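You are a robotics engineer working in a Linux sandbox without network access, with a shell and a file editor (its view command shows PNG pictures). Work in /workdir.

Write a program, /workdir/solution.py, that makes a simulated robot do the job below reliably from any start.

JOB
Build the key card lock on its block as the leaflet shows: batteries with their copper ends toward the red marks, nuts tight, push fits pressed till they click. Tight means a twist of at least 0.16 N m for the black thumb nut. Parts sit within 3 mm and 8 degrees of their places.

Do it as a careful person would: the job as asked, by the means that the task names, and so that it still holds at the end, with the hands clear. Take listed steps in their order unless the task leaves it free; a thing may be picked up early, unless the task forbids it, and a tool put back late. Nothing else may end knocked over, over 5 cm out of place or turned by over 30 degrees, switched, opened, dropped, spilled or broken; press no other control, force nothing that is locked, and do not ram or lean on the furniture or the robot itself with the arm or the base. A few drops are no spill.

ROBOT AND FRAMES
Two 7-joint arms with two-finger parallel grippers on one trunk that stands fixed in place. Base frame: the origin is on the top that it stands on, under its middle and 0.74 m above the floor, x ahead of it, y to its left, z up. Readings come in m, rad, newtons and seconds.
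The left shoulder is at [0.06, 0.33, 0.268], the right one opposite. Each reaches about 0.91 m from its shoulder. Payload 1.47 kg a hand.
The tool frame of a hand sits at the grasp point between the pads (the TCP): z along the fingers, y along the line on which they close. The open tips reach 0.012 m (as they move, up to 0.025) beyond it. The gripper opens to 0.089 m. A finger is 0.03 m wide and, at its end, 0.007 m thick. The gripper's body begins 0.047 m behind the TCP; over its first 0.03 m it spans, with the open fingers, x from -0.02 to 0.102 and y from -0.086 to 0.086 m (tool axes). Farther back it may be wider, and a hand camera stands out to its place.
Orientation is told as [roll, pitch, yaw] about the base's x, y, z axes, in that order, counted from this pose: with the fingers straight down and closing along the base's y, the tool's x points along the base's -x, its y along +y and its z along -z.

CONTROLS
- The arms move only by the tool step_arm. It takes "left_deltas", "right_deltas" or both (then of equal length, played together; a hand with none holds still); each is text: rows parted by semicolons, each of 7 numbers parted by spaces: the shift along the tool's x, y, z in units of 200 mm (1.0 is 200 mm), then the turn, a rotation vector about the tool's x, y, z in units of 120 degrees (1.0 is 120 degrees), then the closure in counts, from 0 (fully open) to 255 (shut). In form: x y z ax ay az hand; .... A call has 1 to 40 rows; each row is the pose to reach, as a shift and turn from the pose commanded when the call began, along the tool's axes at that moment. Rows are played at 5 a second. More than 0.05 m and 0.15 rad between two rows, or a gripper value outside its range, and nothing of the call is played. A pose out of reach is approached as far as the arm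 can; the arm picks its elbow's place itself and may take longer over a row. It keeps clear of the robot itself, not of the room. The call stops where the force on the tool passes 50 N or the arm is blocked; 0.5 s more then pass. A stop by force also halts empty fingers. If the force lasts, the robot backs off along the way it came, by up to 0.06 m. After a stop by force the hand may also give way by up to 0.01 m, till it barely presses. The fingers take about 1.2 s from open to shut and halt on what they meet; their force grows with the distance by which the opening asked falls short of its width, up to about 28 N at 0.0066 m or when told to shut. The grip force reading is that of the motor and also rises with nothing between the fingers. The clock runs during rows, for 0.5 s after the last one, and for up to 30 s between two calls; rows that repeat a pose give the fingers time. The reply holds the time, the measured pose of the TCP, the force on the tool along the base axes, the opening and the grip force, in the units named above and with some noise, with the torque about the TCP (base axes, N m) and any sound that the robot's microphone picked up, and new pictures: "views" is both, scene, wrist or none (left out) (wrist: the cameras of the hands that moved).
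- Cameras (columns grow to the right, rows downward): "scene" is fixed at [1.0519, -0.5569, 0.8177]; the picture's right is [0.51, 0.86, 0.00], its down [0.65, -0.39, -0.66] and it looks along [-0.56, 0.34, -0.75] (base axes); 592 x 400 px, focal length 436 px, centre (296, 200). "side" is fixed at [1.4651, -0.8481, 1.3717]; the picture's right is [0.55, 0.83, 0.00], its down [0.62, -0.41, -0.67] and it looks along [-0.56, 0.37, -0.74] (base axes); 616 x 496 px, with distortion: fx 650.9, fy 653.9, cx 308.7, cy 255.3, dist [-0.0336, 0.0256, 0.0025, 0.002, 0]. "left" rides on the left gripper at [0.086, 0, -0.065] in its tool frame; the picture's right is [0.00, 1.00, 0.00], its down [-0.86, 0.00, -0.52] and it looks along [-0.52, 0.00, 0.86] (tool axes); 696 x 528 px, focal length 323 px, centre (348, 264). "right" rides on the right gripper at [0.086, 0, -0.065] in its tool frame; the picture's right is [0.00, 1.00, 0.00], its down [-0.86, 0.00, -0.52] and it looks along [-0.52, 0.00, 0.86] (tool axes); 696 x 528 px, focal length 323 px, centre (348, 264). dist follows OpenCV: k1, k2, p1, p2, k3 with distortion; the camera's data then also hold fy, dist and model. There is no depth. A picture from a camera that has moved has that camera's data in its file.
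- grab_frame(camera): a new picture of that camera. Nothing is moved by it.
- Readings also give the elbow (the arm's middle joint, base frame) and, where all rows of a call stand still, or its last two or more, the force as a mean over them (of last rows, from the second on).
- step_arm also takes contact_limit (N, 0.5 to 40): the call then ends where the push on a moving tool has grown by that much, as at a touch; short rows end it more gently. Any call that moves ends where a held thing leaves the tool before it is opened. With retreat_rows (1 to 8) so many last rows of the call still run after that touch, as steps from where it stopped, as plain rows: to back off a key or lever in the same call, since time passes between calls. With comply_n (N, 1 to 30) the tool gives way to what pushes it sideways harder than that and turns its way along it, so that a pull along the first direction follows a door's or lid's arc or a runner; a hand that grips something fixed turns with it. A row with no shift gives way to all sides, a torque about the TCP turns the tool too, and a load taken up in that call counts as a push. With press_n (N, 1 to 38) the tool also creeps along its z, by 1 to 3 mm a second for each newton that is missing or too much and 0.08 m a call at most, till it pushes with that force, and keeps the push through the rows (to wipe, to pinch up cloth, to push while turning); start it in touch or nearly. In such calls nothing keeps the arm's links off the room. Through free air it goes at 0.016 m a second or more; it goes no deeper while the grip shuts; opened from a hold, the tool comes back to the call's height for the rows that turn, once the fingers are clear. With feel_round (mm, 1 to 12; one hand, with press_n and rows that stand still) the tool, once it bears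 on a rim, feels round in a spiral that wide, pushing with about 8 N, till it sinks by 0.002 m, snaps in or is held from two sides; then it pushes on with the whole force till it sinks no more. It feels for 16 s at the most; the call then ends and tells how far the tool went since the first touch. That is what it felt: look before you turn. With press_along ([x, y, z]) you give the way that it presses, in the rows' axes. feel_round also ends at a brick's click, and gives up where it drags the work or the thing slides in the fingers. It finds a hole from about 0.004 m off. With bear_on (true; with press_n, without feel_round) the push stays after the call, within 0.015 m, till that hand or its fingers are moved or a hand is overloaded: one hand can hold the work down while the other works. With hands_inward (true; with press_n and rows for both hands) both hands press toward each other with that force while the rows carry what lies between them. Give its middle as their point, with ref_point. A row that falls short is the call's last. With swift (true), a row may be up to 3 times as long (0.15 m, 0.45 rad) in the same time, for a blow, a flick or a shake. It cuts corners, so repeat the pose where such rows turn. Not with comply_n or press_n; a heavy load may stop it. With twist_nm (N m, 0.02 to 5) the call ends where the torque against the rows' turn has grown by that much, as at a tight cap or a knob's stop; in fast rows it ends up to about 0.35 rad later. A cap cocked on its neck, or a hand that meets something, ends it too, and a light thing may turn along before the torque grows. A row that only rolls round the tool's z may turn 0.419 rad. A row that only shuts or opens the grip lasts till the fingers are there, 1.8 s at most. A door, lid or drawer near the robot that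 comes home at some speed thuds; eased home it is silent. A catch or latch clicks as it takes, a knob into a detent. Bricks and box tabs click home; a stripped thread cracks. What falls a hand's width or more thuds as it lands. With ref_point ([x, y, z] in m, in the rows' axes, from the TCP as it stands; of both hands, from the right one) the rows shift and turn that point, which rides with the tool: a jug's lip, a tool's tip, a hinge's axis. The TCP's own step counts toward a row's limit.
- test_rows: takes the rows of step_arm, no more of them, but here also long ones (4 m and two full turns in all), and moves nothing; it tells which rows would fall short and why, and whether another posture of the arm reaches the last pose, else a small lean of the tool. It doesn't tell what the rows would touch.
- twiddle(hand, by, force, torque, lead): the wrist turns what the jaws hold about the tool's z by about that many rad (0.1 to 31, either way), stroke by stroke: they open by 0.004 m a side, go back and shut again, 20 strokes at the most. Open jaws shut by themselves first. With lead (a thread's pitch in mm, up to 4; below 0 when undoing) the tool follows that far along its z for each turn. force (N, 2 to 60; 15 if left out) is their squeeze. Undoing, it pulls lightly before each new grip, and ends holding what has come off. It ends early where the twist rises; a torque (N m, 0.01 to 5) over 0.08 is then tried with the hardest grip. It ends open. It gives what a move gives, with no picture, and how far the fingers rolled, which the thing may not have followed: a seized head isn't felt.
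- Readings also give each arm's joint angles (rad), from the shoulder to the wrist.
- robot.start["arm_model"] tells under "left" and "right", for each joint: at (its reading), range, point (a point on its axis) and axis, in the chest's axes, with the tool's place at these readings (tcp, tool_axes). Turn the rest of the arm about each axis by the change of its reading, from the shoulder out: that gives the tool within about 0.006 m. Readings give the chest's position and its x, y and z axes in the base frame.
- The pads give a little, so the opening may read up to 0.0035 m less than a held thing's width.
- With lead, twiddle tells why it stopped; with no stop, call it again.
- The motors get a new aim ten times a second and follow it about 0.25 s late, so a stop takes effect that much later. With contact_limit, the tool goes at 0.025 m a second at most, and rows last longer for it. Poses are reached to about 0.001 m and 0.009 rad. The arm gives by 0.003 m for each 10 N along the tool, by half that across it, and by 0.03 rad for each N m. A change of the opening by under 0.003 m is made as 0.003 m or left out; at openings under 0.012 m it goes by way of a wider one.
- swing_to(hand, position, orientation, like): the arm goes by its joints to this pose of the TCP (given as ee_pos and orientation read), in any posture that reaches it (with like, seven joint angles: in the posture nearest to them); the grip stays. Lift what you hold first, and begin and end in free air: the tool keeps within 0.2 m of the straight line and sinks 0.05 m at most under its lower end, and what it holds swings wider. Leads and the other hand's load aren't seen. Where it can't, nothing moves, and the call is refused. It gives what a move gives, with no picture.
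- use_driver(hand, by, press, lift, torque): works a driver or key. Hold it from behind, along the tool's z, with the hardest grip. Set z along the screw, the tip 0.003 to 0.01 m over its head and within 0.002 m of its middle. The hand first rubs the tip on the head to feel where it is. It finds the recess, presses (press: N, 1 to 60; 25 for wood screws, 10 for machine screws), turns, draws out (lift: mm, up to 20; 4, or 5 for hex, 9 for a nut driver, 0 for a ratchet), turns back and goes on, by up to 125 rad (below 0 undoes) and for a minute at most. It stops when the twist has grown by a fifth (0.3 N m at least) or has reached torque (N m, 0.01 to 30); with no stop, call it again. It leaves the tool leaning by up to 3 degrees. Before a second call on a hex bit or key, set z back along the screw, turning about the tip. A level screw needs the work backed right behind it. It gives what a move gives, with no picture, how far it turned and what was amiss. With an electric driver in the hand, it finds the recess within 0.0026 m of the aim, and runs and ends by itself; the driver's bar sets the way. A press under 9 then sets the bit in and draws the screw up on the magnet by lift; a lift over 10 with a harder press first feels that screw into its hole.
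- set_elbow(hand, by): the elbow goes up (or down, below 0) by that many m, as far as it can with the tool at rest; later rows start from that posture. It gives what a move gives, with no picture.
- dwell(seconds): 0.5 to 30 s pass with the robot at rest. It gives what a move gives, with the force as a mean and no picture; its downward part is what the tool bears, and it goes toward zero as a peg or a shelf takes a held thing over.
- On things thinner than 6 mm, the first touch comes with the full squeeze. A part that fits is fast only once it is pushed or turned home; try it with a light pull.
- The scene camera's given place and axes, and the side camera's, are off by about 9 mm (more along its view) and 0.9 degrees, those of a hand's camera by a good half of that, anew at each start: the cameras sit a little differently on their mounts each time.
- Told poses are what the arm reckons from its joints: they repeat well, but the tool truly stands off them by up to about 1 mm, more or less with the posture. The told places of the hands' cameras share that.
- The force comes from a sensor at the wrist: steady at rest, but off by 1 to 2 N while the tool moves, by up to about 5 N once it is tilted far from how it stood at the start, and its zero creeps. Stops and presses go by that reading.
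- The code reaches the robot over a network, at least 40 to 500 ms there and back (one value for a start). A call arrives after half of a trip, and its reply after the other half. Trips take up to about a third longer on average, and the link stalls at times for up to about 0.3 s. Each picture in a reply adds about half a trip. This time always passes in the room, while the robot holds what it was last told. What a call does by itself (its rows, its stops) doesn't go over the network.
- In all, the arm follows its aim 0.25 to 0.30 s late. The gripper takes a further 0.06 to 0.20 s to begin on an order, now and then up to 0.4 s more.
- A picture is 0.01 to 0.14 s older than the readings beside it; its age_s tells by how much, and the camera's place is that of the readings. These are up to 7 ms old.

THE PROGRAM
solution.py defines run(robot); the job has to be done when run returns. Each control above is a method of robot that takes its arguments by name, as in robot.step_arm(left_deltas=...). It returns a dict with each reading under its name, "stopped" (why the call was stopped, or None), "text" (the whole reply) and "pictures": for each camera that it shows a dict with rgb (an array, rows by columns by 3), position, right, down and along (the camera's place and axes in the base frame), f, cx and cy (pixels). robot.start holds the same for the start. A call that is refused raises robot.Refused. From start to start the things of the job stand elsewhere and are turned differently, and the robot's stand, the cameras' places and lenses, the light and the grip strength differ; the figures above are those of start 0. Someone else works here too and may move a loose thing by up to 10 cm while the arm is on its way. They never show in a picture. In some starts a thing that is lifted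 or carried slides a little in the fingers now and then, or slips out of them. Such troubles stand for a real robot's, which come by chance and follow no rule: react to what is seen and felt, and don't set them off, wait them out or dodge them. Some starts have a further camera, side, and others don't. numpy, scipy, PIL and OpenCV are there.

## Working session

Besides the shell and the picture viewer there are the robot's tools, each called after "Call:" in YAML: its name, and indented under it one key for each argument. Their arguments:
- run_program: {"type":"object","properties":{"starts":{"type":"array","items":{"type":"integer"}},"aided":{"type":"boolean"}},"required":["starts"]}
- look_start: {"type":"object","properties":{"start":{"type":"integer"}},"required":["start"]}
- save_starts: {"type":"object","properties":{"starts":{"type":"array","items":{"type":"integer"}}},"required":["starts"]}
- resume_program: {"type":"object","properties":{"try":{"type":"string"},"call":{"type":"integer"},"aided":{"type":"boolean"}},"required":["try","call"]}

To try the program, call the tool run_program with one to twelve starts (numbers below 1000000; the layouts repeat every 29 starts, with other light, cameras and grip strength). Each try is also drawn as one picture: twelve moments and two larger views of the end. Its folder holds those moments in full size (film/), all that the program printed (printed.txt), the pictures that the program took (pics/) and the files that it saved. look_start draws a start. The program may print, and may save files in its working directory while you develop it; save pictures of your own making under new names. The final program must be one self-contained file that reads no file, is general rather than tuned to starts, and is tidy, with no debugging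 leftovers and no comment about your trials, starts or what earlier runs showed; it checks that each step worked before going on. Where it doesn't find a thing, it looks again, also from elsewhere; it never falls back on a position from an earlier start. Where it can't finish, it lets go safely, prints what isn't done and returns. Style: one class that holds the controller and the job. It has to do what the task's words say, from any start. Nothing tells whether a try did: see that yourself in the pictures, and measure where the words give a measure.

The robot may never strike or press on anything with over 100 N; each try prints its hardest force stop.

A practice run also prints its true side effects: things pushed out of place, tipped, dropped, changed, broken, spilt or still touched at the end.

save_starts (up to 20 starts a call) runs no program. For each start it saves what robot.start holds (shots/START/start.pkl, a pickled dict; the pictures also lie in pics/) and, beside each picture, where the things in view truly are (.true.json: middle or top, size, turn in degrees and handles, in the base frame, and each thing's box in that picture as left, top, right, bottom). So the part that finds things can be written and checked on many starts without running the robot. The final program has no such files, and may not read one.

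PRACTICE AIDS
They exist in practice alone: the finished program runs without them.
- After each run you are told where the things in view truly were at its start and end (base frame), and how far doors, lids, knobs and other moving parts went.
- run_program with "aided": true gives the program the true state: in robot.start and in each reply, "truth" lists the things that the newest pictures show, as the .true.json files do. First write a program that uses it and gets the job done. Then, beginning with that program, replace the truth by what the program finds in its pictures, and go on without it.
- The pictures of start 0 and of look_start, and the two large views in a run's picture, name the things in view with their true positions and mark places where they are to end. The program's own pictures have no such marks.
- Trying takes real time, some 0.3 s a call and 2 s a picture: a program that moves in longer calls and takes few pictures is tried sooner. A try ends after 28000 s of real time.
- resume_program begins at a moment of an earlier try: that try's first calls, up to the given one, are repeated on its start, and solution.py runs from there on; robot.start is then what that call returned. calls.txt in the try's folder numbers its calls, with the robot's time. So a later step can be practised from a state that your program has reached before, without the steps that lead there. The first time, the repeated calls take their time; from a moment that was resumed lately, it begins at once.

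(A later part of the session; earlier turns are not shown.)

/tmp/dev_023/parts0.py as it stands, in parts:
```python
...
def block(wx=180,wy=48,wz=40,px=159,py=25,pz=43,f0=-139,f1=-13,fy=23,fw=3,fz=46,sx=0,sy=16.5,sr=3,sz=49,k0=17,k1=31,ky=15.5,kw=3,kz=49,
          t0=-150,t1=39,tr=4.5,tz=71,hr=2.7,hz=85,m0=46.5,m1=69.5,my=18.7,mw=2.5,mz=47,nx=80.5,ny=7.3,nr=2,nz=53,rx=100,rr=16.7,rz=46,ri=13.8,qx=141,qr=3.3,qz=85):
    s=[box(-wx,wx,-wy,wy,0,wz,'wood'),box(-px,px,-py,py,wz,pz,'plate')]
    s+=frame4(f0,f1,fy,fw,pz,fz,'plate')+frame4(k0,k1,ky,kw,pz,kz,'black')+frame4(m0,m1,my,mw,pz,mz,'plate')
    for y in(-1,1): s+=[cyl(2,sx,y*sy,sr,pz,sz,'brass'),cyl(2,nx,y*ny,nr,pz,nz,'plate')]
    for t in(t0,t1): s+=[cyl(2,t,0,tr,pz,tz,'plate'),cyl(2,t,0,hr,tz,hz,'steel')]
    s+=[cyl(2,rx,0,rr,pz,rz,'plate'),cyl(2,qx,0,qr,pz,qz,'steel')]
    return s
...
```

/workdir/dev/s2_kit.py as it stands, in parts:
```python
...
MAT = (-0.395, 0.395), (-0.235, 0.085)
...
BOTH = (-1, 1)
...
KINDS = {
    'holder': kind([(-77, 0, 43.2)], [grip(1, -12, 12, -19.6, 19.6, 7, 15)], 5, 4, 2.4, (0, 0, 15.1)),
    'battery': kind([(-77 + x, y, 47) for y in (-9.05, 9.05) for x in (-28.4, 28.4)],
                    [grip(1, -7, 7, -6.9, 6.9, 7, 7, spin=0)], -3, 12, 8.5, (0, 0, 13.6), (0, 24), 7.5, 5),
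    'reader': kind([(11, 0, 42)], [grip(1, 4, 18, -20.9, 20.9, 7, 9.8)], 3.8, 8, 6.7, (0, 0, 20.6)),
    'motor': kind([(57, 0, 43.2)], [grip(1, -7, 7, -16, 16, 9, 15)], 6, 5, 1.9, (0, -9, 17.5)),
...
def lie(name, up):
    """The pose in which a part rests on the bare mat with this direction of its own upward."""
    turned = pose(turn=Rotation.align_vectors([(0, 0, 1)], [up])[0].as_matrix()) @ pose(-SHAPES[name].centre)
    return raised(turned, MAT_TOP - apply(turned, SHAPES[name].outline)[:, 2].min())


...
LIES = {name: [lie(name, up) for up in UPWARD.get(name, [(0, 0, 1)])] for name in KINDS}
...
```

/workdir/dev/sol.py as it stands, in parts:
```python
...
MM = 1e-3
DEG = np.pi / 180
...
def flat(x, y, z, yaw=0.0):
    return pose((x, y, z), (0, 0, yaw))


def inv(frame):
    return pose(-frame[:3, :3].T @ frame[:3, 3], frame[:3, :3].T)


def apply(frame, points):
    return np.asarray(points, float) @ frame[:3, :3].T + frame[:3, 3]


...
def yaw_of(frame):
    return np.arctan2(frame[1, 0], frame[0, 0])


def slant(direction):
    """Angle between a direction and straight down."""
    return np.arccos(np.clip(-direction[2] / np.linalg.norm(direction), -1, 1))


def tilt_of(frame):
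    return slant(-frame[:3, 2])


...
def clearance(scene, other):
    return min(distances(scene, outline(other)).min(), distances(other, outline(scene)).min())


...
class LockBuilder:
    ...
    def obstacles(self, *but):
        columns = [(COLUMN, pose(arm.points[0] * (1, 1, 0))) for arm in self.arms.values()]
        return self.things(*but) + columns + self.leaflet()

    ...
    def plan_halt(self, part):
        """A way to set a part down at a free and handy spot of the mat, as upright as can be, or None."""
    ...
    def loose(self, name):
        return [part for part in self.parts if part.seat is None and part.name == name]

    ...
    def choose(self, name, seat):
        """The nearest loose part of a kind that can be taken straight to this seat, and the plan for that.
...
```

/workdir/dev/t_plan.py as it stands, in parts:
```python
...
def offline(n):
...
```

```bash
cd /workdir; cat dev/s2_kit.py; cat dev/t_plan.py
```

```text
# ---------------------------------------------------------------- the kit and the gripper

MAT = (-0.395, 0.395), (-0.235, 0.085)
MAT_TOP = 0.008
BOTH = (-1, 1)
STUDS = (-149.1, 39)
PITCH = 0.8 * MM
THREAD = 6 * 2 * np.pi
DROOP = pose((0, -2 * MM, 0.6 * MM), (5 * DEG, 0, 0))

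BLOCK = make_shape([
    box(-179.4, 179.4, -47.35, 47.35, 0, 39.9, 'wood', 0.3), box(-157.8, 157.8, -25, 25, 39.9, 43.2, 'plate', 0.6),
    *rim(-140.2, -14.3, 23.6, 3.5, 43.2, 47, 'plate', 0.5), *rim(16.2, 27.85, 15.2, 2.7, 43.2, 50.05, 'black', 2),
    *rim(46.2, 67.85, 18.9, 2.5, 43.2, 47.5, 'plate'), cylinder(2, 99, 0, 16.3, 43.2, 46.7, 'plate'),
    *[cylinder(2, -2, 16 * side, 2.7, 43.2, 49.9, 'brass') for side in BOTH],
    *[cylinder(2, 78.6, 7.15 * side, 1.9, 43.2, 54.8, 'plate') for side in BOTH],
    *[cylinder(2, x, 0, 4.4, 43.2, 71, 'plate') for x in STUDS],
    *[cylinder(2, x, 0, 2.35, 71, 84.5, 'steel') for x in STUDS], cylinder(2, 138, 0, 2.95, 43.2, 82.4, 'steel')])

SHAPES = {
    'holder': make_shape([
        box(-59.3, 59.3, -19.5, 19.5, 0, 3.7, 'black'), box(-2, 2, -19.5, 19.5, 0, 15.1, 'black'),
        box(-59.3, 59.3, -0.9, 0.9, 0, 10, 'black'), box(54.7, 59.3, -19.5, 19.5, 15.1, 15.4, 'red'),
        *[box(54.7 * end, 59.3 * end, -19.5, 19.5, 0, 15.1, 'black') for end in BOTH],
        *[box(x0, x1, 17.2 * side, 19.5 * side, 0, 10.3, 'black') for side in BOTH
          for x0, x1 in ((-59.3, -41), (-16.4, 16.4), (41, 59.3))],
        *[box(x - dx, x + dx, 9.05 * side - dy, 9.05 * side + dy, 3.7, top, paint) for side in BOTH
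          for x in (-16.1, 41) for dx, dy, top, paint in ((8, 4.35, 3.75, 'red'), (4, 1, 3.8, 'white'),
                                                          (1, 4, 3.8, 'white'))],
        *[box(x - 3.5, x + 3.5, 8.05 * side, 10.05 * side, 3.7, 3.8, 'white') for side in BOTH
          for x in (-43.2, 13.9)]]),
    'battery': make_shape([
        cylinder(0, 0, 7.1, 6.85, -24.8, 10, 'blue'), cylinder(0, 0, 7.1, 6.85, 10, 22.3, 'copper'),
        cylinder(0, 0, 7.1, 6.7, 22.3, 23.05, 'blue', 0.3), cylinder(0, 0, 7.1, 2.5, 23.05, 24.8, 'steel', 0)]),
    'reader': make_shape([
        box(-17.9, 17.9, -20.9, 20.9, 8.2, 9.8, 'green'), box(-14.9, 4.6, -10.85, 10.85, 9.8, 20.6, 'steel'),
        box(8.5, 13.5, -12, 12, 2, 8.2, 'black', 0),
        *[box(x - 2.5, x + 2.5, 14 * side, 18 * side, 9.8, 11, 'black') for side in BOTH for x in (-10.6, -1.6)]]),
    'motor': make_shape([
        box(-7.9, 7.9, -16, 16, 0, 3.2, 'orange'), box(-7.95, 7.95, -16, -4.1, 3.2, 17.5, 'orange'),
        box(-7, 7, -4.1, 15, 3.2, 14.8, 'steel', 0.2)]),
    'follower': make_shape([
        cylinder(2, 0, 0, 12.8, 0, 13, 'brass'), box(-23.8, -11.5, -3.85, 3.85, 5, 13, 'brass', 2),
        box(-4.1, 4.1, -4.1, 4.1, -0.02, 13.02, 'hole', 0.5)]),
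    'spindle': make_shape([box(-4, 4, -4, 4, 0, 50.1, 'steel'), cylinder(2, 0, 0, 8.3, 22.4, 26.1, 'steel')]),
    'cover': make_shape([
        box(-161.9, 161.9, -28.85, 28.85, 0, 34.1, 'bronze'), box(-79.9, 9.8, -21.8, 21.8, 34, 34.5, 'black'),
        cylinder(2, -35, 0, 5.85, 34, 34.55, 'white'), box(-73, -70.8, -9, 9, 34, 34.55, 'green'),
        *[cylinder(2, x, 0, radius, 34, 34.12, 'black') for x, radius in zip((*STUDS, 99, 138), (3.3, 3.3, 6.5, 3.9))]]),
    'nut': make_shape([cylinder(2, 0, 0, 11.15, 0, 11.2, 'grey'), cylinder(2, 0, 0, 9.1, 11.2, 13.7, 'grey')]),
    'turn': make_shape([cylinder(2, 0, 0, 12.85, 0, 8.9, 'steel'), box(-12.55, 12.55, -3.25, 3.25, 8.9, 22.5, 'steel')]),
    'lever': make_shape([cylinder(2, 0, 0, 11.9, 0, 19, 'steel'), cylinder(2, 0, 0, 10, 19, 42.3, 'steel'),
                         cylinder(1, 0, 33, 9, -107.2, 0, 'steel')]),
}

# the wooden rests on which some parts lie ready, in the frames of these parts
RESTS = {
    'battery': make_shape([box(15 * end, 23 * end, 7.8 * side, 10.7 * side, 0, 3, 'pine', 0.1)
                           for end in BOTH for side in BOTH]),
    'reader': make_shape([box(x - 3, x + 3, -15, 15, 0, 8, 'pine', 0.1) for x in (-14.3, 3.7)]),
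    'spindle': make_shape([box(-10.7, 10.7, -10.7, 10.7, 0, 18, 'pine')]),
    'lever': make_shape([box(-15, 15, -99, -87, 0, 24, 'pine', 0.1)]),
}
ON_RESTS = {name: make_shape(SHAPES[name].solids + rest.solids) for name, rest in RESTS.items()}


def without_rests(scene, name):
    return [(shape, frame) for shape, frame in scene if shape is not RESTS.get(name)]


# the room behind the block that is left to the leaflet on its stand, in the block's frame
LEAFLET = make_shape([box(-420, 420, 100 + 0.56 * z, 440, z - 8, z + 22, 'white') for z in range(0, 270, 30)], 25 * MM)
COLUMN = make_shape([cylinder(2, 0, 0, 70, 0, 330, 'white')], 15 * MM)


def grip(closing, *bounds, spin=None, cost=0):
    """The pads meet the faces of a box that lie across the closing axis; they may be spun about a round axis."""
    low, high = np.reshape(bounds, (3, 2)).T * MM
    half = (high - low) / 2 * (1 - np.eye(3)[closing])
    patch = np.stack(np.meshgrid(*(np.linspace(-size, size, 7 if size else 1) for size in half)), -1).reshape(-1, 3)
    return SimpleNamespace(centre=(low + high) / 2, width=(high - low)[closing], closing=np.eye(3)[closing],
                           patch=patch, spin=None if spin is None else np.eye(3)[spin], cost=cost)


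def kind(seats, grips, floor, entry, entered, button=None, alike=(2, 1), sprung=0, slack=9, lean=61):
    """How a kind of part goes on.

    The fingertips stay above floor. The part can first meet its seat when it is entry above it, and it has found
    its way in once it is less than entered above it. A push fit is pressed at its button, and springs may hold it
    up by sprung till then. alike is an axis and the number of turns about it after which the part is the same.
    To let go of it, the fingers open by slack. At the seat, the tool slants by less than lean."""
    return SimpleNamespace(seats=[pose(np.array(seat) * MM) for seat in seats], grips=grips, floor=floor * MM,
                           entry=entry * MM, entered=entered * MM, button=button and np.array(button) * MM,
                           alike=[rot(np.eye(3)[alike[0]] * 2 * np.pi * k / alike[1]) for k in range(alike[1])],
                           yaws=alike[1] if alike[0] == 2 else 1, sprung=sprung * MM, slack=slack * MM, lean=lean * DEG)


# in the order of the leaflet
KINDS = {
    'holder': kind([(-77, 0, 43.2)], [grip(1, -12, 12, -19.6, 19.6, 7, 15)], 5, 4, 2.4, (0, 0, 15.1)),
    'battery': kind([(-77 + x, y, 47) for y in (-9.05, 9.05) for x in (-28.4, 28.4)],
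                    [grip(1, -7, 7, -6.9, 6.9, 7, 7, spin=0)], -3, 12, 8.5, (0, 0, 13.6), (0, 24), 7.5, 5),
    'reader': kind([(11, 0, 42)], [grip(1, 4, 18, -20.9, 20.9, 7, 9.8)], 3.8, 8, 6.7, (0, 0, 20.6)),
    'motor': kind([(57, 0, 43.2)], [grip(1, -7, 7, -16, 16, 9, 15)], 6, 5, 1.9, (0, -9, 17.5)),
    'follower': kind([(99, 0, 43.2)], [grip(1, 0, 0, -12.9, 12.9, 6, 13)], 4.5, 7, 1),
    'spindle': kind([(99, 0, 43.2)], [grip(axis, -4, 4, -4, 4, 32, 50) for axis in (0, 1)], 15, 14, 4, alike=(2, 4)),
    'cover': kind([(0, 0, 40)], [grip(1, -12, 12, -29, 29, 14, 32)], 8, 55, 1.2),
    'nut': kind([(x, 0, 74) for x in STUDS], [grip(1, 0, 0, -10.9, 10.9, 5, 11.5, spin=2)], 3.5, 11, 6.5,
                alike=(2, 12), lean=1),
    'turn': kind([(138, 0, 74.5)], [grip(1, -12, 12, -4, 4, 13, 23)], 10.5, 9, 5, (0, 0, 22.5), (2, 2)),
    'lever': kind([(99, 0, 74.5)], [grip(0, -8.8, 8.8, y - 12, y + 12, 33, 33, spin=1, cost=cost)
                                    for y, cost in ((-29, 0), (-60, 3))], 6, 20, 8, (0, 0, 42.3), lean=91),
}
EASIEST_SEEN_FIRST = 'cover', 'holder', 'lever', 'battery', 'reader', 'motor', 'follower', 'nut', 'turn', 'spindle'


def lie(name, up):
    """The pose in which a part rests on the bare mat with this direction of its own upward."""
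    turned = pose(turn=Rotation.align_vectors([(0, 0, 1)], [up])[0].as_matrix()) @ pose(-SHAPES[name].centre)
    return raised(turned, MAT_TOP - apply(turned, SHAPES[name].outline)[:, 2].min())


# how parts can lie when they are off their rests or have fallen over, the most upright first
UPWARD = {
    'reader': [(0.23, 0, 0.97)], 'motor': [(0, 0, 1), (1, 0, 0), (-1, 0, 0), (0, -0.14, -1)],
    'spindle': [(0, 0, 1), (1, 0, 0)], 'nut': [(0, 0, 1), (1, 0, 0), (0, 0, -1)],
    'lever': [(0, 0.24, 0.97), (1, 0.02, -0.08), (-1, 0.02, -0.08), (0, 0, -1)]}
LIES = {name: [lie(name, up) for up in UPWARD.get(name, [(0, 0, 1)])] for name in KINDS}


def righted(name, frame):
    """Poses in which to set down a part that lies so: upright, then tipped so far that it topples toward upright,
    and last as it is."""
    up, upright = frame[2, :3], LIES[name][0]
    axis = np.cross(up, upright[2, :3]) if up[2] > -0.9 else np.array([0, 1, 0])
    yield upright
    for angle in np.array([75, 65, 55]) * DEG if up @ upright[2, :3] < 0.5 else []:
        tipped = lie(name, rot(angle * axis / np.linalg.norm(axis)) @ up)
        points = apply(tipped, SHAPES[name].outline)
        if points[points[:, 2].argmin()] @ np.cross(tipped[:3, :3] @ axis, (0, 0, 1)) > 0:
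            yield tipped
    yield lie(name, up)


def yaws_alike(name, frame):
    """In how many turns about the vertical a part that lies so looks the same."""
    return KINDS[name].yaws if abs(frame[2, 2]) > 0.99 else 1


FULL_OPENING = 0.0888
CAMERA = pose((0.086, 0, -0.065), np.array([[0, -0.855, -0.518], [1, 0, 0], [0, -0.518, 0.855]]))
CAMERA_LEAN = 31.2 * DEG


def tip_reach(opening):
    """How far the fingertips, which swing on links, stand beyond the tool's point at this opening."""
    return np.sqrt(0.055 ** 2 - (opening / 2 - 0.009) ** 2) - 0.0296


@lru_cache(maxsize=None)
def gripper_shape(opening_mm):
    y, tip = opening_mm / 2, tip_reach(opening_mm * MM) / MM
    solids = [box(-29, 30, -53, 53, -150, -45, 'white'), box(72, 108, -16, 16, -97, -62, 'black')]
    for s in BOTH:
        solids += [box(-15, 15, s * y, s * (y + 7), tip - 38, tip, 'black'),
                   box(-9, 9, s * (y + 7), s * (y + 12.5), tip - 40, tip - 9, 'black'),
                   box(-15, 15, s * y, s * (y + 22), tip - 70, tip - 36, 'black'),
                   box(-9, 9, s * y, s * (y + 50), tip - 80, tip - 54, 'black')]
    return make_shape(solids, 5 * MM)


import sys,os,json,glob,pickle,time
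sys.path.insert(0,'/workdir/dev'); os.chdir('/tmp')
exec(open('/workdir/dev/sol.py').read()+open('/workdir/dev/xdev.py').read())
LOG=sys.stdout
def offline(n):
    st=pickle.load(open(f'/workdir/shots/{n}/start.pkl','rb'))
    T=json.load(open(f'/workdir/shots/0/pics/000_scene.true.json'))['things']
    B0=true_frame(T[0],BLOCK)
    b=[t for f in glob.glob(f'/workdir/shots/{n}/pics/000_*.true.json') for t in json.load(open(f))['things'] if t['name']=='lock test block'][0]
    st['truth']=T
    d=Dev(SimpleNamespace(start=st,Refused=Exception)); d.from_truth()
    M=true_frame(b,BLOCK)@inv(B0); d.block=M@d.block
    for p in d.parts: p.frame=M@p.frame
    d.rests=[(a,M@f) for a,f in d.rests]
    d.hand=min(HANDS, key=lambda h: np.linalg.norm(d.block[:3, 3] - d.arms[h].points[0])); d.arm.correction=np.eye(4)
    return d
if __name__=='__main__':
  for n in map(int,sys.argv[1:]):
    d=offline(n); print('== start',n)
    for name,kind in KINDS.items():
        for seat in kind.seats:
            part,p=d.choose(name,seat)
            if p: d.hand=p.hand; d.arm.correction=np.eye(4)
            part.frame=d.block@seat; part.seat=seat
```

```bash
cd /workdir; cat dev/xdev.py; cat /tmp/x1.py; cat dev/x3.py; cat dev/tl.sh dev/sec.sh; cat dev/fin.py
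```

```text
# ================================================================ dev only
import pickle, os, time, functools
np.set_printoptions(precision=2, suppress=True, linewidth=200)
TRUE_NAMES = {'battery holder': 'holder', 'lock battery': 'battery', 'card reader module': 'reader', 'clutch motor': 'motor',
              'brass follower': 'follower', 'square spindle': 'spindle', 'lock cover': 'cover', 'black thumb nut': 'nut',
              'privacy turn': 'turn', 'lever handle': 'lever'}
LOG = open('dev.txt', 'a', buffering=1)


def log(*a):
    print(*a, file=LOG)


class Spy:
    def __init__(s, robot, count=0):
        s.robot, s.count, s.start, s.truth = robot, count, robot.start, robot.start.get('truth')
        s.Refused = robot.Refused

    def __getattr__(s, name):
        def call(**kw):
            try: r = getattr(s.robot, name)(**kw)
            except s.Refused as e:
                log('    REFUSED', name, e, str(kw)[:300]); raise
            s.count += 1
            if r.get('truth'): s.truth = r['truth']
            open('log.txt', 'a').write(f'#### {s.count} {name} {str(kw)[-330:]}\n' + r['text'] + '\n')
            extra = [l for l in r['text'].split('\n') if l and not l.startswith(('left_', 'right_', 'chest', 'time_s', 'left joints', 'right joints', 'stops so far'))]
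            if name != 'grab_frame' and extra:
                log(f'    [{s.count} {name}]', ' | '.join(extra).replace("the force on the tool changed by as much as was asked; the commanded pose now lies on the row's line, as far along as the tool got", 'TOUCH')[:420])
            return r
        return call


def things_of(truth):
    return truth['things'] if isinstance(truth, dict) else (truth or [])


def true_frame(t, shape):
    f = flat(*t['centre'], t['yaw'] * DEG) @ pose(-shape.centre)
    f[2, 3] = MAT_TOP
    return f


def show(frame, ref=np.eye(4)):
    d = inv(ref) @ frame
    return '(%.2f %.2f %.2f | %.2f %.2f %.2f)' % (*d[:3, 3] / MM, *rotvec(d) / DEG)


def shape_name(shape):
    return 'block' if shape is BLOCK else next((k for k, v in SHAPES.items() if v is shape), None) or next(('rest_' + k for k, v in RESTS.items() if v is shape), 'other')


DEV, DONE = SimpleNamespace(d=None), set()
plain_fit = fit


def fit(views, shape, frame, others=(), sigmas=ON_TABLE, about=None, windows=(4, 2.5, 1.5, 1)):
    found = plain_fit(views, shape, frame, others, sigmas, about, windows)
    d = DEV.d
    import sys
    who = sys._getframe(1).f_code.co_name
    if who in ('judge', 'loosen', '<listcomp>'): return found
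    log(f'    {d.robot.count} {who} {shape_name(shape)} moved', show(found.frame, frame), 'share %.2f' % found.share, 'at', show(found.frame, d.block) if d.block is not None and shape is not BLOCK else show(found.frame))
    return found


class Dev(LockBuilder):
    def __init__(s, robot, state=None):
        DEV.d = s
        if state:
            vars(s).update(pickle.load(open(state, 'rb')))
            s.robot = Spy(robot, s.count)
            for p in s.parts: p.shape, p.kind = SHAPES[p.name], KINDS[p.name]
            s.rests = [(RESTS[n], f) for n, f in s.rests]
            return
        super().__init__(Spy(robot))

    def from_truth(s):
        for t in things_of(s.robot.start['truth']):
            if t['name'] == 'lock test block':
                s.block = true_frame(t, BLOCK)
            elif t['name'] in TRUE_NAMES:
                n = TRUE_NAMES[t['name']]
                f = true_frame(t, SHAPES[n])
                s.parts.append(SimpleNamespace(name=n, shape=SHAPES[n], kind=KINDS[n], frame=f, seat=None))
                if n in RESTS: s.rests.append((RESTS[n], f))

    def look(s):
        import sys
        v = super().look(); who = sys._getframe(1).f_code.co_name
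        bare = lambda p: {k: x for k, x in vars(p).items() if k not in ('shape', 'kind')}
        rec = dict(who=who, call=s.robot.count, hand=s.hand, camera=v.camera, told=v.told, f=v.f, centre=v.centre, tool=s.tool(), width=float(s.reading('gripper_width')),
                   block=s.block, truth=s.robot.truth, parts=[bare(p) for p in s.parts], held=s.held and bare(s.held), rests=[(shape_name(a)[5:], f) for a, f in s.rests], time=s.reply['time_s'])
        pickle.dump(rec, open('views.pkl', 'ab'))
        cv2.imwrite(f'v{s.robot.count:03d}.png', np.clip(v.rgb, 0, 255).astype(np.uint8)[:, :, ::-1])
        if s.held: s.tell(s.held, 'HELD ' + who, s.tool())
        return v

    def audit(s):
        """true things that no believed part stands for"""
        for t in things_of(s.robot.truth):
            n = TRUE_NAMES.get(t['name'])
            if n and s.block is not None and not any(p.name == n and np.linalg.norm(np.array(t['centre']) - apply(p.frame, p.shape.centre)) < 0.006 for p in s.parts):
                log('    UNKNOWN', n, apply(inv(s.block), t['centre']) / MM, 'yaw %.0f' % (wrap(t['yaw'] * DEG - yaw_of(s.block)) / DEG), 'tilt', t['tilt'], 'size', t['size'])

    def find_parts(s):
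        t = time.process_time(); super().find_parts()
        s.robot.grab_frame(camera='scene')
        log('SURVEY', '%.0f s cpu' % (time.process_time() - t), len(s.parts)); s.audit()

    def inspect(s, name, guess):
        t = time.process_time(); ms = super().inspect(name, guess)
        log('INSPECT', name, 'call', s.robot.count, 'guess', show(guess, s.block), '%.0f s cpu' % (time.process_time() - t), *['%.2f/%.2f' % (m.share, m.score) for m in ms], ms and show(ms[0].frame, s.block))
        pickle.dump(dict(name=name, guess=guess, call=s.robot.count), open('inspect.pkl', 'ab'))
        if ms: s.tell(SimpleNamespace(name=name, frame=ms[0].frame, shape=SHAPES[name]))
        return ms

    def forget(s, part):
        log('    FORGET', part.name); super().forget(part)

    def drag(s, part):
        log('DRAG', part.name, show(part.frame, s.block)); super().drag(part)

    def find_again(s, name, attempt):
        super().find_again(name, attempt); s.audit()

    mishaps = 0

    def mount(s, name, seat):
        s.checkpoint(f'{s.robot.count}_{name}')
        try:
            return super().mount(name, seat)
        except RuntimeError as e:
            log('TROUBLE', e, 'at call', s.robot.count, 'tool', show(s.tool(), s.block), 'q', s.reading('joint angles'))
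            s.robot.grab_frame(camera='scene'); s.audit(); s.look()
            s.mishaps += 1
            if s.mishaps > s.most or s.reply['time_s'] > s.longest: raise TimeoutError
            raise

    most, longest = 4, 1500

    def confirm(s, part, least):
        r = super().confirm(part, least)
        log('    confirm', show(r, part.frame))
        if least > 0.5: s.tell(SimpleNamespace(name=part.name, frame=r, shape=part.shape))
        return r

    def checkpoint(s, name):
        s.count = s.robot.count
        st = {k: v for k, v in vars(s).items() if k not in ('robot', 'troubles')}
        st['rests'] = [(shape_name(a)[5:], f) for a, f in s.rests]
        pickle.dump(st, open(f'cp_{name}.pkl', 'wb'))
        log(f'CHECKPOINT {name} call {s.count}')

    def tell(s, part, label='TRUE', axes=None):
        axes = s.block if axes is None else axes
        for t in things_of(s.robot.truth):
            if TRUE_NAMES.get(t['name']) == part.name and np.linalg.norm(np.array(t['centre']) - apply(part.frame, part.shape.centre)) < 0.016 + 0.03 * (part.name not in ('battery',)):
                log('   ', label, part.name, 'off by', ((t['centre'] - apply(part.frame, part.shape.centre)) @ axes[:3, :3] / MM).round(1), 'yaw %.0f' % (wrap(t['yaw'] * DEG - yaw_of(part.frame)) / DEG), 'tilt', t['tilt'])

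    def where(s, label):
        p = s.held
        at = show(p.frame, s.seat_now(p) if hasattr(p, 'goal') else s.block) if p else 'tip ' + str(apply(inv(s.block) @ s.tool(), (0, 0, tip_reach(0))) / MM)
        log('   ', label, at, 'F', s.reading('force'), 'M', s.reading('moment'), 'w %.1f' % (s.reading('gripper_width') / MM))

    def plan(s, part, *a, **k):
        t = time.process_time(); p = super().plan(part, *a, **k)
        if p: log(f'PLAN {part.name} {p.hand} cost {p.cost:.2f} lean {slant((part.frame @ p.grasp)[:3, 2]) / DEG:.0f}/{slant((p.place @ p.grasp)[:3, 2]) / DEG:.0f} x-axis', (inv(s.block) @ p.place @ p.grasp)[:3, 0], 'tip', apply(p.grasp, (0, 0, tip_reach(p.grip.width))) / MM, 'slack %.0f' % (p.slack / MM), '%.1f s' % (time.process_time() - t), 'at %.0f s' % s.reply['time_s'])
        else: log('PLAN none', part.name)
        return p

    def press(s, force, *k):
        r = super().press(force, *k); s.where(f'press {force}'); return r

    def move(s, target, step=0.03, **k):
        r = super().move(target, step, **k)
        if not r: s.where('touch')
        return r

    def take(s, part, plan):
        super().take(part, plan); log('    taken w %.1f' % (s.reading('gripper_width') / MM), s.reading('grip_force'), 'q', s.reading('joint angles'))

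    def measure_seated(s, part):
        r = super().measure_seated(part); s.tell(part); return r

    def straighten(s, part):
        super().straighten(part); s.move(raised(s.arm.aim, 0.03)); s.robot.grab_frame(camera='scene'); s.final()

    def final(s):
        T = things_of(s.robot.truth); b = [t for t in T if t['name'] == 'lock test block']; out = []
        for t in T * bool(b):
            n = TRUE_NAMES.get(t['name'])
            if n:
                c = apply(inv(true_frame(b[0], BLOCK)), t['centre']); d = min((c - apply(f, SHAPES[n].centre) for f in KINDS[n].seats), key=np.linalg.norm) / MM
                out.append('%s %.1f %.1f %.1f y%d t%d' % (n, *d, t['yaw'] - b[0]['yaw'], t['tilt']))
        log('FINAL', ' | '.join(out))

    def calibrate_camera(s):
        super().calibrate_camera(); log('CAL', s.hand, show(s.arm.correction), 'block', show(s.block))

def run(robot):
    import traceback
    try:
        d = Dev(robot); d.run(); log('END', d.reply['time_s'])
    except Exception:
        log(traceback.format_exc()); print('EXC')

def slot():
    for k in range(100):
        try: os.mkdir(f'/tmp/slots/{k}'); return k
        except FileExistsError: pass

class X(Dev):
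    most, longest = 100, 1100
    def mount(s, name, seat):
        try:
            part = s.fetch(name, seat); s.move(raised(s.arm.aim, 0.03)); s.measure_held(s.look()); s.tell(part, 'AFTER', s.tool())
        except RuntimeError as e:
            log('TROUBLE', e, 'at call', s.robot.count, '%.0f s' % s.reply['time_s']); s.mishaps += 1
            if s.mishaps > 4 or s.reply['time_s'] > s.longest: raise TimeoutError
            raise
        log('FETCHED', name, '%.0f s' % s.reply['time_s']); s.let_go(); return part

    def put(s, name, up, x, y, yaw, rise):
        part = s.loose(name)[0]; old = part.frame
        for turn in (0, 30, -30, 60, -60, 90, -90, 135, -135, 180):
            plan = s.plan(part, [s.block @ flat(x * MM, y * MM, rise * MM - MAT_TOP, (yaw + turn) * DEG) @ lie(name, up)], MAT_TOP + 0.002)
            if plan: break
        else: raise RuntimeError('no plan for the set-up')
        s.hover(part, plan); part.frame = s.confirm(part, 0.6); s.take(part, plan); part.home = plan.place; s.let_go()
        s.move(raised(s.arm.aim, 0.05)); part.frame = old

    def shove(s, name, x, y):
        part = s.loose(name)[0]; shift = s.block[:3, :3] @ (x * MM, y * MM, 0)
        top = apply(part.frame, part.shape.centre); top[2] = outline([(part.shape, part.frame)])[:, 2].max()
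        s.touch(s.plan_touch(top, np.arctan2(shift[1], shift[0]), 2, s.obstacles(part)))
        s.play([s.arm.aim] * 5 + line(s.arm.aim, pose(shift) @ s.arm.aim, 0.002), press_n=6, press_along=(-s.arm.aim[2, :3]).round(4).tolist())
        s.where('shoved'); s.move(raised(s.arm.aim, 0.04), 0.01)

U = (0, 0, 1)
TESTS = [
    [('shove', 'cover', 0, 32), ('put', 'battery', U, -290, 25, 40, 0), ('put', 'turn', U, 205, -170, 70, 60)],
    [('put', 'spindle', U, 215, -180, 20, 0), ('put', 'spindle', (1, 0, 0), 240, -180, 0, 2)],
    [('put', 'lever', U, 355, -40, 0, 0), ('put', 'reader', U, -205, -205, 0, 0), ('put', 'follower', U, 220, -180, 0, 60)],
    [('put', 'nut', (1, 0, 0), -230, -208, 0, 1), ('put', 'nut', U, 215, -170, 0, 60)],
    [('put', 'motor', (1, 0, 0), -230, -208, 0, 1), ('put', 'reader', U, -260, 30, 0, 60)],
    [('shove', 'holder', 0, 33), ('put', 'motor', U, -230, 30, 0, 60), ('put', 'nut', U, 20, -117, 0, 60)],
    [('put', 'battery', U, -60, -30, 10, 65), ('put', 'follower', U, 110, -15, 0, 62)],
    [('put', 'spindle', U, 215, -170, 0, 60), ('put', 'reader', U, 10, -10, 10, 62)],
    [('put', 'lever', U, 240, -190, 90, 50), ('put', 'motor', U, -20, -117, 0, 60)],
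    [('put', 'cover', U, 0, -110, 3, 40), ('put', 'holder', U, -70, -10, 8, 62), ('put', 'turn', U, 120, -117, 0, 60)],
]

def run(robot):
    import traceback
    try:
        k = slot(); d = X(robot); d.clear_the_view(); d.find_block(); d.find_parts()
        for how, name, *a in TESTS[k % len(TESTS)]:
            log('TEST', how, name, a); d.mishaps = 0
            try:
                getattr(d, how)(name, *a); d.robot.grab_frame(camera='scene'); d.audit()
                d.complete(name, KINDS[name].seats[0])
            except (RuntimeError, TimeoutError) as e:
                log('FAILED', name, repr(e)); d.let_go()
                if d.reply['time_s'] > d.longest: break
        log('END', d.reply['time_s'])
    except Exception:
        log(traceback.format_exc()); print('EXC')
# tl.sh RUN starts : short log of the displacement tests
r=$1; shift
for s in "$@"; do echo "== $s"; awk '/^TEST/{f=1} f' /workdir/runs/${r}_start$s/dev.txt | grep -v "measure_block\|confirm (\|TOUCH\|taken w\|^  File\|~~\|HELD\|UNKNOWN" | uniq | sed 's/ M \[[^]]*\]//; s/x-axis.*slack/slack/; s/guess ([^)]*)//; s/  */ /g; s/\(\.[0-9]\)[0-9]\([ )]\)/\1\2/g' | cut -c1-130; done
# sec.sh RUN part starts...
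r=$1; p=$2; shift; shift
for s in "$@"; do echo "== $s"; awk -v p="_$p " '/^CHECKPOINT/{f=index($0,p)} f' /workdir/runs/${r}_start$s/dev.txt | grep -v "^CHECKP\|STILL\|BEFORE\|loose moved\|TOUCH\|found \|UNKNOWN" | sed 's/ M \[[^]]*\]//; s/  */ /g' | cut -c1-170; done
# fin.py RUN starts : true end poses relative to the true block
import sys; a=sys.argv[1:]
exec(open('/workdir/dev/data.py').read())
def rel(truth,names):
    T=things_of(truth); b=[t for t in T if t['name']=='lock test block']
    if not b: return ''
    B=true_frame(b[0],BLOCK); out=[]
    for t in T:
        n=TRUE_NAMES.get(t['name'])
        if n in names:
            c=apply(inv(B),t['centre']); d=min((c-apply(s,SHAPES[n].centre) for s in KINDS[n].seats),key=np.linalg.norm)/MM
            if np.linalg.norm(d)<30: out.append('%s %.1f %.1f %.1f y%d t%d'%(n,*d,t['yaw']-b[0]['yaw'],t['tilt']))
    return ' | '.join(out)
if __name__=='__main__':
  for n in a[1:]:
    R=records(f'/workdir/runs/{a[0]}_start{n}','views')
    for r in [r for r in R if r['who']=='measure_seated'][-5:]: print(n,r['call'],rel(r['truth'],('lever','spindle','follower','cover','turn')))
```

```bash
cd /workdir; cat dev/s4_arm.py
```

```text
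# ---------------------------------------------------------------- the arms

STRETCHED = 0.40


def make_arm(start, hand):
    model, chest = start['arm_model'][hand], pose(start['chest position'], np.array(start['chest axes']).T)
    axes = np.array(model['axis']) @ chest[:3, :3].T
    tool = pose(model['tcp'], Rotation.from_matrix(np.array(model['tool_axes']).T).as_matrix())
    return SimpleNamespace(at=np.array(model['at']), limits=np.array(model['range']), tool=chest @ tool,
                           points=apply(chest, model['point']), axes=axes / np.linalg.norm(axes, axis=1)[:, None])


def forward(arm, joints):
    """The tool's pose, and the point and axis of each joint."""
    turn, shift, points, axes = np.eye(3), np.zeros(3), [], []
    for point, axis, change in zip(arm.points, arm.axes, joints - arm.at):
        points.append(turn @ point + shift)
        axes.append(turn @ axis)
        turn = turn @ rot(axis * change)
        shift = points[-1] - turn @ point
    return pose(shift, turn) @ arm.tool, np.array(points), np.array(axes)


def posture(arm, tool):
    """Joint angles for this pose of the tool with the elbow straight up, or None if it is out of reach."""
    out = tool[:3, 3] - 0.247 * tool[:3, 2] - arm.points[0]
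    if np.linalg.norm(out) > 0.79:
        return None
    joints = np.array([np.arctan2(out[1], out[0]) * arm.axes[0, 2], 0.3, 0, 1.7, 0, 1.1, 0])
    here, _, axes = forward(arm, joints)
    joints[6] = np.arctan2(np.cross(here[:3, 0], tool[:3, 0]) @ axes[6], here[:3, 0] @ tool[:3, 0])
    for _ in range(25):
        here, points, axes = forward(arm, joints)
        error = np.r_[tool[:3, 3] - here[:3, 3], 0.3 * rotvec(tool @ inv(here))]
        if np.linalg.norm(error) < 0.1 * MM:
            joints[6] = wrap(joints[6])
            return joints
        slopes = np.vstack([np.cross(axes, here[:3, 3] - points).T, 0.3 * axes.T]) * (1, 1, 0, 1, 1, 1, 1)
        step = slopes.T @ np.linalg.solve(slopes @ slopes.T + 1e-5 * np.eye(6), error)
        joints = joints + step * min(1.0, 0.5 / np.abs(step).max())
        joints[3] = max(joints[3], STRETCHED + 0.05)
    return None


def within_reach(arm, tool):
    """This pose, drawn toward the shoulder as far as it has to be."""
    for share in np.arange(0, 0.5, 0.015):
        nearer = pose(share * (arm.points[0] - tool[:3, 3]) * (1, 1, 0)) @ tool
        if posture(arm, nearer) is not None:
            return nearer
    raise RuntimeError('a place is out of reach')


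def strain(arm, joints):
    """How awkward a posture is: 0 if it is easy, infinite if a joint is at its end.

    The last joint is never quite at its end, since the arm can swing its elbow aside to help it."""
    if joints is None:
        return np.inf
    room = np.minimum(joints - arm.limits[:, 0], arm.limits[:, 1] - joints)
    if room[:6].min() < 0.12:
        return np.inf
    stretch, straight_wrist = max(0.0, 0.45 / (joints[3] - STRETCHED) - 0.7), max(0.0, 0.3 - abs(joints[5]))
    return stretch + straight_wrist + max(0.0, 0.6 - room.min()) + 8 * max(0.0, 0.15 - room[6])


def link_points(arm, joints):
    """Points along the middle of the arm's links beyond the shoulder; the links are about 0.05 thick round them."""
    tool, points, _ = forward(arm, joints)
    chain = [*points[[1, 3, 5, 6]], apply(tool, (0, 0, -0.16))]
    return np.vstack([np.linspace(a, b, 10) for a, b in zip(chain, chain[1:])])[5:]


def pointing(yaw, lean=0.0):
    """The tool's axes when it points down and then leans toward its camera."""
    return rot((0, 0, yaw)) @ DOWN @ rot((0, lean, 0))


def tips_on(point, yaw, lean):
    """The tool's pose in which the closed fingertips, or their lower edge if they lean, rest on a point."""
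    return pose(point, pointing(yaw, lean)) @ pose((0.015 * np.sign(lean), 0, -tip_reach(0)))


def line(start, end, step=0.035, turn=0.12):
    distance, angle = gap(start, end)
    count = max(1, int(np.ceil(max(distance / step, angle / turn))))
    return [between(start, end, k / count) for k in range(1, count + 1)]


def way_up(tool):
    """The most upward direction in which the fingers can leave a thing that lies between them."""
    up = np.array([0, 0, 1]) - tool[2, 1] * tool[:3, 1]
    return up / np.linalg.norm(up)


def grasp_axes(grip):
    """The ways in which the tool may be turned in a grip, in the part's frame."""
    if grip.spin is None:
        across, closings = np.roll(grip.closing, 1), [grip.closing, -grip.closing]
    else:
        across, closings = grip.spin, [rot(grip.spin * angle) @ grip.closing for angle in np.arange(0, 360, 15) * DEG]
    return [np.array([across, closing, np.cross(across, closing)]).T @ rot((0, angle, 0))
            for closing in closings for angle in np.arange(0, 360, 7.5) * DEG]


def best_hold(shape, grip, axes, floors):
    """The tool's pose on a part that gives the pads the best hold, and how good that hold is.

    The fingers keep clear of what juts out beside the gripped faces, and above the floors. Each floor is the part's
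    pose and the height that the fingertips have to keep there."""
    aside, depth = np.arange(-12, 13)[:, None] * MM, np.arange(0, 30, 0.25) * MM
    juts = (shape.outline - grip.centre) @ axes
    juts = juts[np.abs(np.abs(juts[:, 1]) - grip.width / 2 - 0.012) < 0.011]
    deepest = np.where(np.abs(juts[:, 0] - aside) < 0.0158, juts[:, 2], 1).min(1, initial=1, keepdims=True)
    tips, free = grip.centre + aside[..., None] * axes[:, 0] + depth[:, None] * axes[:, 2], depth < deepest - 1.5 * MM
    for frame, height in floors:
        dip = np.abs(frame[2, :3] @ axes[:, :2]) @ (0.015, grip.width / 2 + 0.012)
        free &= apply(frame, tips)[..., 2] - dip >= height
    if not free.any():
        return None, 0.0
    tips = tips[free]
    (aside, _, depth), patch = ((tips - grip.centre) @ axes).T, grip.patch @ axes
    inside = np.minimum(0.015 - np.abs(patch[:, :1] - aside), depth - patch[:, 2:])
    quality = np.clip(inside / 0.003, 0, 1).mean(0)
    best = np.argmax(quality - 8 * np.abs(aside) - 2 * np.abs(depth - 0.009))
    return pose(tips[best] - axes[:, 2] * tip_reach(grip.width), axes), quality[best]


def gripper_room(scene, tool, opening):
    """How far the gripper stays from a scene; below zero also if it dips into the mat."""
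    gripper = [(gripper_shape(round(opening / MM)), tool)]
    points = outline(gripper)
    behind = np.maximum(0, -(points - tool[:3, 3]) @ tool[:3, 2])
    return clearance(scene, gripper) if (points[:, 2] - 0.1 * behind).min() > MAT_TOP else -1.0


def squeezed(grip, in_hand):
    """A part's pose in the hand once the fingers have centred it and turned it flat against the pads."""
    if grip.spin is None:
        closing = in_hand[:3, :3] @ grip.closing
        turn = np.cross(closing, (0, np.sign(closing[1]), 0))
    else:
        axis = in_hand[:3, :3] @ grip.spin
        turn = np.cross(axis, axis * (1, 0, 1))
    centre = apply(in_hand, grip.centre)
    return pose(centre * (1, 0, 1), turn) @ pose(-centre) @ in_hand
```

```bash
cd /workdir; cat > dev/t_lying.py <<'EOF'
import sys
A=sys.argv[1:]; sys.argv=sys.argv[:1]
exec(open('/workdir/dev/t_plan.py').read().split("if __name__")[0])
LOG=open('/dev/null','w')
rng=np.random.default_rng(int(A[1]) if len(A)>1 else 0)
CASES={'spindle':[(1,0,0)],'spindle0':[(0,0,1)],'nut':[(1,0,0)],'motor':[(1,0,0)],'lever':[(1,0.02,-0.08),(-1,0.02,-0.08)],'lever0':[(0,0.24,0.97)],'reader':[(0.23,0,0.97)],
 'battery':[(0,0,1)],'holder':[(0,0,1)],'follower':[(0,0,1)],'turn':[(0,0,1)],'nut0':[(0,0,1)],'motor0':[(0,0,1)],'cover':[(0,0,1)]}
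for key in A[0].split(','):
  name=key.rstrip('0')
  for n in (0,3,7,9,12,22):
    d=offline(n)
    for nm,kind in KINDS.items():
        if nm==name: break
        for seat in kind.seats:
            p=d.loose(nm)[0]; p.frame=d.block@seat; p.seat=seat
    part=d.loose(name)[0]; c=apply(part.frame,part.shape.centre); yaw0=yaw_of(part.frame)
    while True:
        a,r=rng.uniform(0,6.28),rng.uniform(0.03,0.1)
        up=CASES[key][rng.integers(len(CASES[key]))]
        yaw=yaw0+rng.uniform(-0.3,0.3) if name in('lever','cover','holder') else rng.uniform(0,6.28)
        f=flat(c[0]+r*np.cos(a),c[1]+r*np.sin(a),0,yaw)@lie(name,up)
        on=np.min((MAT - apply(inv(d.block), apply(f,part.shape.centre))[:2, None]) * BOTH)
        room=clearance(d.obstacles(part),[(part.shape,f)])
        if room>0.007 and on>0.01: break
    part.frame=f; out=[]; t=time.process_time()
    for k in range(4):
        _,p=d.choose(name,KINDS[name].seats[0]) if len(d.loose(name))==1 else (None,None)
        if len(d.loose(name))>1:
            keep=d.loose; d.loose=lambda nm:[part]; _,p=d.choose(name,KINDS[name].seats[0]); d.loose=keep
        if p: out.append('direct %s %.1f lean %.0f/%.0f'%(p.hand,p.cost,slant((part.frame@p.grasp)[:3,2])/DEG,slant((p.place@p.grasp)[:3,2])/DEG)); break
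        p=d.plan_halt(part)
        if not p: out.append('NONE'); break
        out.append('halt %s %.1f lean %.0f/%.0f tilt %.0f'%(p.hand,p.cost,slant((part.frame@p.grasp)[:3,2])/DEG,slant((p.place@p.grasp)[:3,2])/DEG,tilt_of(p.place)/DEG))
        part.frame=p.place
        if 0.3<tilt_of(p.place)<0.9:
            cc=apply(p.place,part.shape.centre); part.frame=flat(cc[0],cc[1],0,yaw_of(p.place))@LIES[name][0]
    print(key,n,'room %.0f'%(room/MM),'|',' > '.join(out),'| %.0f s'%(time.process_time()-t),flush=True)
EOF
(timeout 550 python3 dev/t_lying.py spindle,spindle0,nut,motor > /tmp/l1.txt 2>&1 &) ; timeout 550 python3 dev/t_lying.py lever,lever0,reader,cover > /tmp/l2.txt 2>&1; sleep 5; cat /tmp/l1.txt /tmp/l2.txt
```

```text
spindle 0 room 15 | direct right 6.5 lean 30/60 | 0 s
spindle 3 room 17 | direct right 7.2 lean 30/60 | 0 s
spindle 7 room 8 | NONE | 2 s
spindle 9 room 10 | halt left 3.4 lean 0/0 tilt 90 > halt left 0.2 lean 0/0 tilt 90 > halt left 0.2 lean 0/0 tilt 90 > halt left 0.2 lean 0/0 tilt 90 | 9 s
spindle 12 room 19 | halt right 0.2 lean 0/0 tilt 90 > direct right 5.7 lean 38/52 | 2 s
spindle 22 room 22 | direct left 5.7 lean 30/60 | 1 s
spindle0 0 room 46 | direct right 0.9 lean 22/22 | 1 s
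spindle0 3 room 25 | direct right 0.5 lean 15/15 | 0 s
spindle0 7 room 31 | direct right 0.1 lean 0/0 | 0 s
spindle0 9 room 24 | direct left 0.2 lean 0/0 | 0 s
spindle0 12 room 55 | direct right 0.5 lean 7/7 | 0 s
spindle0 22 room 18 | direct left 1.3 lean 15/15 | 1 s
nut 0 room 76 | halt right 2.9 lean 15/60 tilt 15 > direct right 0.5 lean 15/0 | 2 s
nut 3 room 80 | halt right 2.8 lean 15/60 tilt 15 > direct right 0.5 lean 15/0 | 2 s
nut 7 room 44 | halt right 2.8 lean 15/60 tilt 15 > direct right 0.6 lean 15/0 | 1 s
nut 9 room 49 | halt left 2.9 lean 15/60 tilt 15 > direct left 0.5 lean 15/0 | 1 s
nut 12 room 80 | halt right 3.6 lean 15/60 tilt 15 > direct right 0.6 lean 15/0 | 2 s
nut 22 room 80 | halt left 3.1 lean 15/60 tilt 15 > direct left 0.5 lean 15/0 | 2 s
motor 0 room 30 | halt right 4.1 lean 15/60 tilt 15 > direct right 0.7 lean 15/0 | 1 s
motor 3 room 9 | halt right 2.6 lean 8/8 tilt 90 > halt right 3.7 lean 60/15 tilt 15 > direct right 0.6 lean 15/0 | 8 s
motor 7 room 23 | halt right 3.7 lean 60/15 tilt 15 > direct right 0.5 lean 15/0 | 1 s
motor 9 room 12 | halt left 3.1 lean 7/48 tilt 35 > direct left 0.1 lean 0/0 | 2 s
motor 12 room 13 | halt right 4.3 lean 15/60 tilt 15 > direct right 0.9 lean 15/0 | 1 s
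motor 22 room 17 | halt left 3.7 lean 60/15 tilt 15 > direct left 1.2 lean 15/0 | 1 s
lever 0 room 35 | NONE | 6 s
lever 3 room 59 | NONE | 6 s
lever 7 room 12 | halt right 1.3 lean 10/10 tilt 95 > direct right 7.9 lean 39/90 | 7 s
lever 9 room 59 | direct left 8.5 lean 5/90 | 1 s
lever 12 room 17 | halt right 2.7 lean 14/14 tilt 95 > direct right 7.9 lean 39/90 | 6 s
lever 22 room 14 | halt left 6.0 lean 29/49 tilt 42 > direct left 0.3 lean 6/7 | 5 s
lever0 0 room 48 | NONE | 33 s
lever0 3 room 10 | direct right 6.9 lean 45/45 | 2 s
lever0 7 room 36 | direct right 1.4 lean 30/31 | 0 s
lever0 9 room 13 | direct left 0.2 lean 6/7 | 0 s
lever0 12 room 37 | direct right 0.8 lean 26/17 | 0 s
lever0 22 room 35 | direct left 1.1 lean 17/27 | 1 s
reader 0 room 34 | direct right 2.3 lean 6/7 | 0 s
reader 3 room 41 | direct right 1.9 lean 6/8 | 0 s
reader 7 room 51 | direct right 2.2 lean 2/15 | 0 s
reader 9 room 30 | direct left 3.3 lean 36/23 | 0 s
reader 12 room 52 | direct right 1.5 lean 6/8 | 0 s
reader 22 room 8 | direct left 2.2 lean 6/8 | 0 s
cover 0 room 17 | direct right 0.0 lean 0/0 | 0 s
cover 3 room 13 | direct right 0.0 lean 0/0 | 0 s
cover 7 room 11 | direct right 0.0 lean 0/0 | 0 s
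cover 9 room 8 | direct left 0.0 lean 0/0 | 0 s
cover 12 room 8 | NONE | 29 s
cover 22 room 11 | direct left 0.1 lean 0/0 | 0 s
```

```bash
cd /workdir; cat dev/mv.py | head -30; python3 dev/mv.py 021 022 023 024 2>&1 | cut -c1-170 | tail -40
```

```text
exec(open('/workdir/dev/data.py').read())
for d in sorted(sum((glob.glob(f'/workdir/runs/{a}_*') for a in sys.argv[1:]),[])):
    try: R=records(d,'views')
    except Exception: continue
    seen=set(); out=[]
    for r in R:
        if r['block'] is None or not r['parts'] or r['held']: continue
        ps=load_parts(r)
        for t in things_of(r['truth']):
            n=TRUE_NAMES.get(t['name'])
            if not n or n in seen: continue
            mine=[p for p in ps if p.name==n]
            if len(mine)<len(KINDS[n].seats): continue
            ds=[np.linalg.norm(t['centre']-apply(p.frame,p.shape.centre)) for p in mine]
            if min(ds)>0.008:
                seen.add(n); loose=[p for p in mine if p.seat is None]
                if not loose: continue
                p=min(loose,key=lambda p:np.linalg.norm((apply(p.frame,p.shape.centre)-r['tool'][:3,3])[:2]))
                f=true_frame(t,p.shape)
                out.append(f"{n}@{r['call']} t={r.get('time')} by {((t['centre']-apply(p.frame,p.shape.centre))@r['block'][:3,:3]/MM).round()} yaw {wrap(t['yaw']*DEG-yaw_of(p.frame))/DEG:.0f} tilt {t['tilt']} room {clearance(scene_of(r,ps,p),[(p.shape,f)])/MM:.0f} (no rests {clearance(scene_of(r,ps,p)[:len(ps)],[(p.shape,f)])/MM:.0f})")
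    print(d.split('/')[-1],len(R),out)
021_start1 139 ['lever@50 t=115.4 by [ 325. -143.   -0.] yaw -90 tilt 0 room 52 (no rests 52)', 'battery@79 t=162.2 by [30. -3. -0.] yaw -0 tilt 21 room -1 (no rests 9)',
021_start2 119 ['lever@50 t=120.0 by [ 259. -143.   -0.] yaw -90 tilt 0 room 50 (no rests 50)', 'holder@54 t=124.8 by [-39. -46.   0.] yaw 2 tilt 0 room 80 (no rests 80)'
021_start20 92 ['motor@222 t=396.2 by [22. 20.  0.] yaw -4 tilt 0 room 18 (no rests 18)']
021_start22 122 ['holder@56 t=111.9 by [ 57. -39.   4.] yaw -0 tilt 4 room 10 (no rests 10)']
021_start24 105 ['nut@396 t=883.5 by [-84. -10.   0.] yaw 34 tilt 0 room 80 (no rests 80)', 'spindle@441 t=959.2 by [-19.  -2.  -0.] yaw -56 tilt 0 room -8 (no rests 60)'
021_start26 100 []
021_start4 113 ['battery@130 t=215.5 by [89. -1. -0.] yaw 1 tilt 30 room -1 (no rests 39)']
021_start5 120 ['spindle@267 t=444.9 by [-153.   62.   -0.] yaw -48 tilt 0 room -7 (no rests 57)']
021_start6 222 ['turn@48 t=67.9 by [-312.  173.    1.] yaw -14 tilt 0 room 80 (no rests 80)', 'motor@445 t=605.7 by [-74. 150.   0.] yaw 167 tilt 0 room 80 (no rests 80)'
021_start7 204 ['spindle@953 t=1652.0 by [ 310. -181.   -0.] yaw -87 tilt 0 room -7 (no rests 58)', 'lever@1117 t=2040.4 by [ -3. -44. -71.] yaw -162 tilt 90 room -3 (no 
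021_start9 252 ['battery@161 t=263.3 by [-281.   -9.  -55.] yaw -1 tilt 1 room -3 (no rests -1)', 'reader@161 t=263.3 by [-65.   6.  -4.] yaw 3 tilt 13 room 28 (no rests 
022_start30 20 []
022_start31 36 ['cover@24 t=39.5 by [-43.  32.  -0.] yaw 0 tilt 0 room 9 (no rests 9)']
022_start33 32 []
022_start34 36 []
022_start36 16 ['cover@24 t=36.8 by [61. -7. -0.] yaw 0 tilt 0 room 11 (no rests 13)']
022_start38 36 []
022_start49 32 []
022_start51 36 []
022_start55 20 []
023_start58 101 []
023_start61 70 []
023_start66 102 []
023_start67 70 []
023_start68 73 []
023_start69 67 []
023_start70 82 ['cover@196 t=388.7 by [-59.  24.  -0.] yaw 0 tilt 0 room 1 (no rests 18)']
023_start71 87 []
023_start72 66 []
023_start80 67 []
024_start81 35 ['reader@70 t=143.7 by [-128.  228.   -4.] yaw -3 tilt 13 room 25 (no rests 28)']
024_start82 13 ['lever@50 t=117.6 by [ 64. -46. -11.] yaw -49 tilt 90 room 21 (no rests 80)']
024_start83 168 ['spindle@67 t=140.4 by [-60. -37. -17.] yaw 132 tilt 90 room 16 (no rests 16)', 'reader@440 t=741.8 by [138. 185.  42.] yaw 12 tilt 0 room -19 (no rests 
024_start84 54 ['holder@57 t=119.0 by [ 0. 18.  0.] yaw 0 tilt 0 room 19 (no rests 23)', 'motor@138 t=247.2 by [-166.  234.    0.] yaw -54 tilt 0 room 33 (no rests 35)', 
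024_start85 142 ['lever@72 t=167.7 by [ -70. -127.  -10.] yaw 163 tilt 90 room 27 (no rests 29)', 'motor@270 t=556.7 by [44. 88. 34.] yaw -77 tilt 0 room -17 (no rests -1
024_start86 35 ['nut@69 t=145.2 by [189.  29.   0.] yaw -0 tilt 0 room 39 (no rests 42)']
024_start87 16 ['battery@68 t=139.1 by [187.  -3.  40.] yaw -177 tilt 9 room -14 (no rests -14)']
024_start88 15 []
024_start89 12 []
024_start90 190 ['holder@102 t=188.2 by [215. 145.  47.] yaw 4 tilt 0 room -15 (no rests -15)', 'turn@373 t=579.9 by [-35.  83.  35.] yaw -28 tilt 0 room -16 (no rests -1
```

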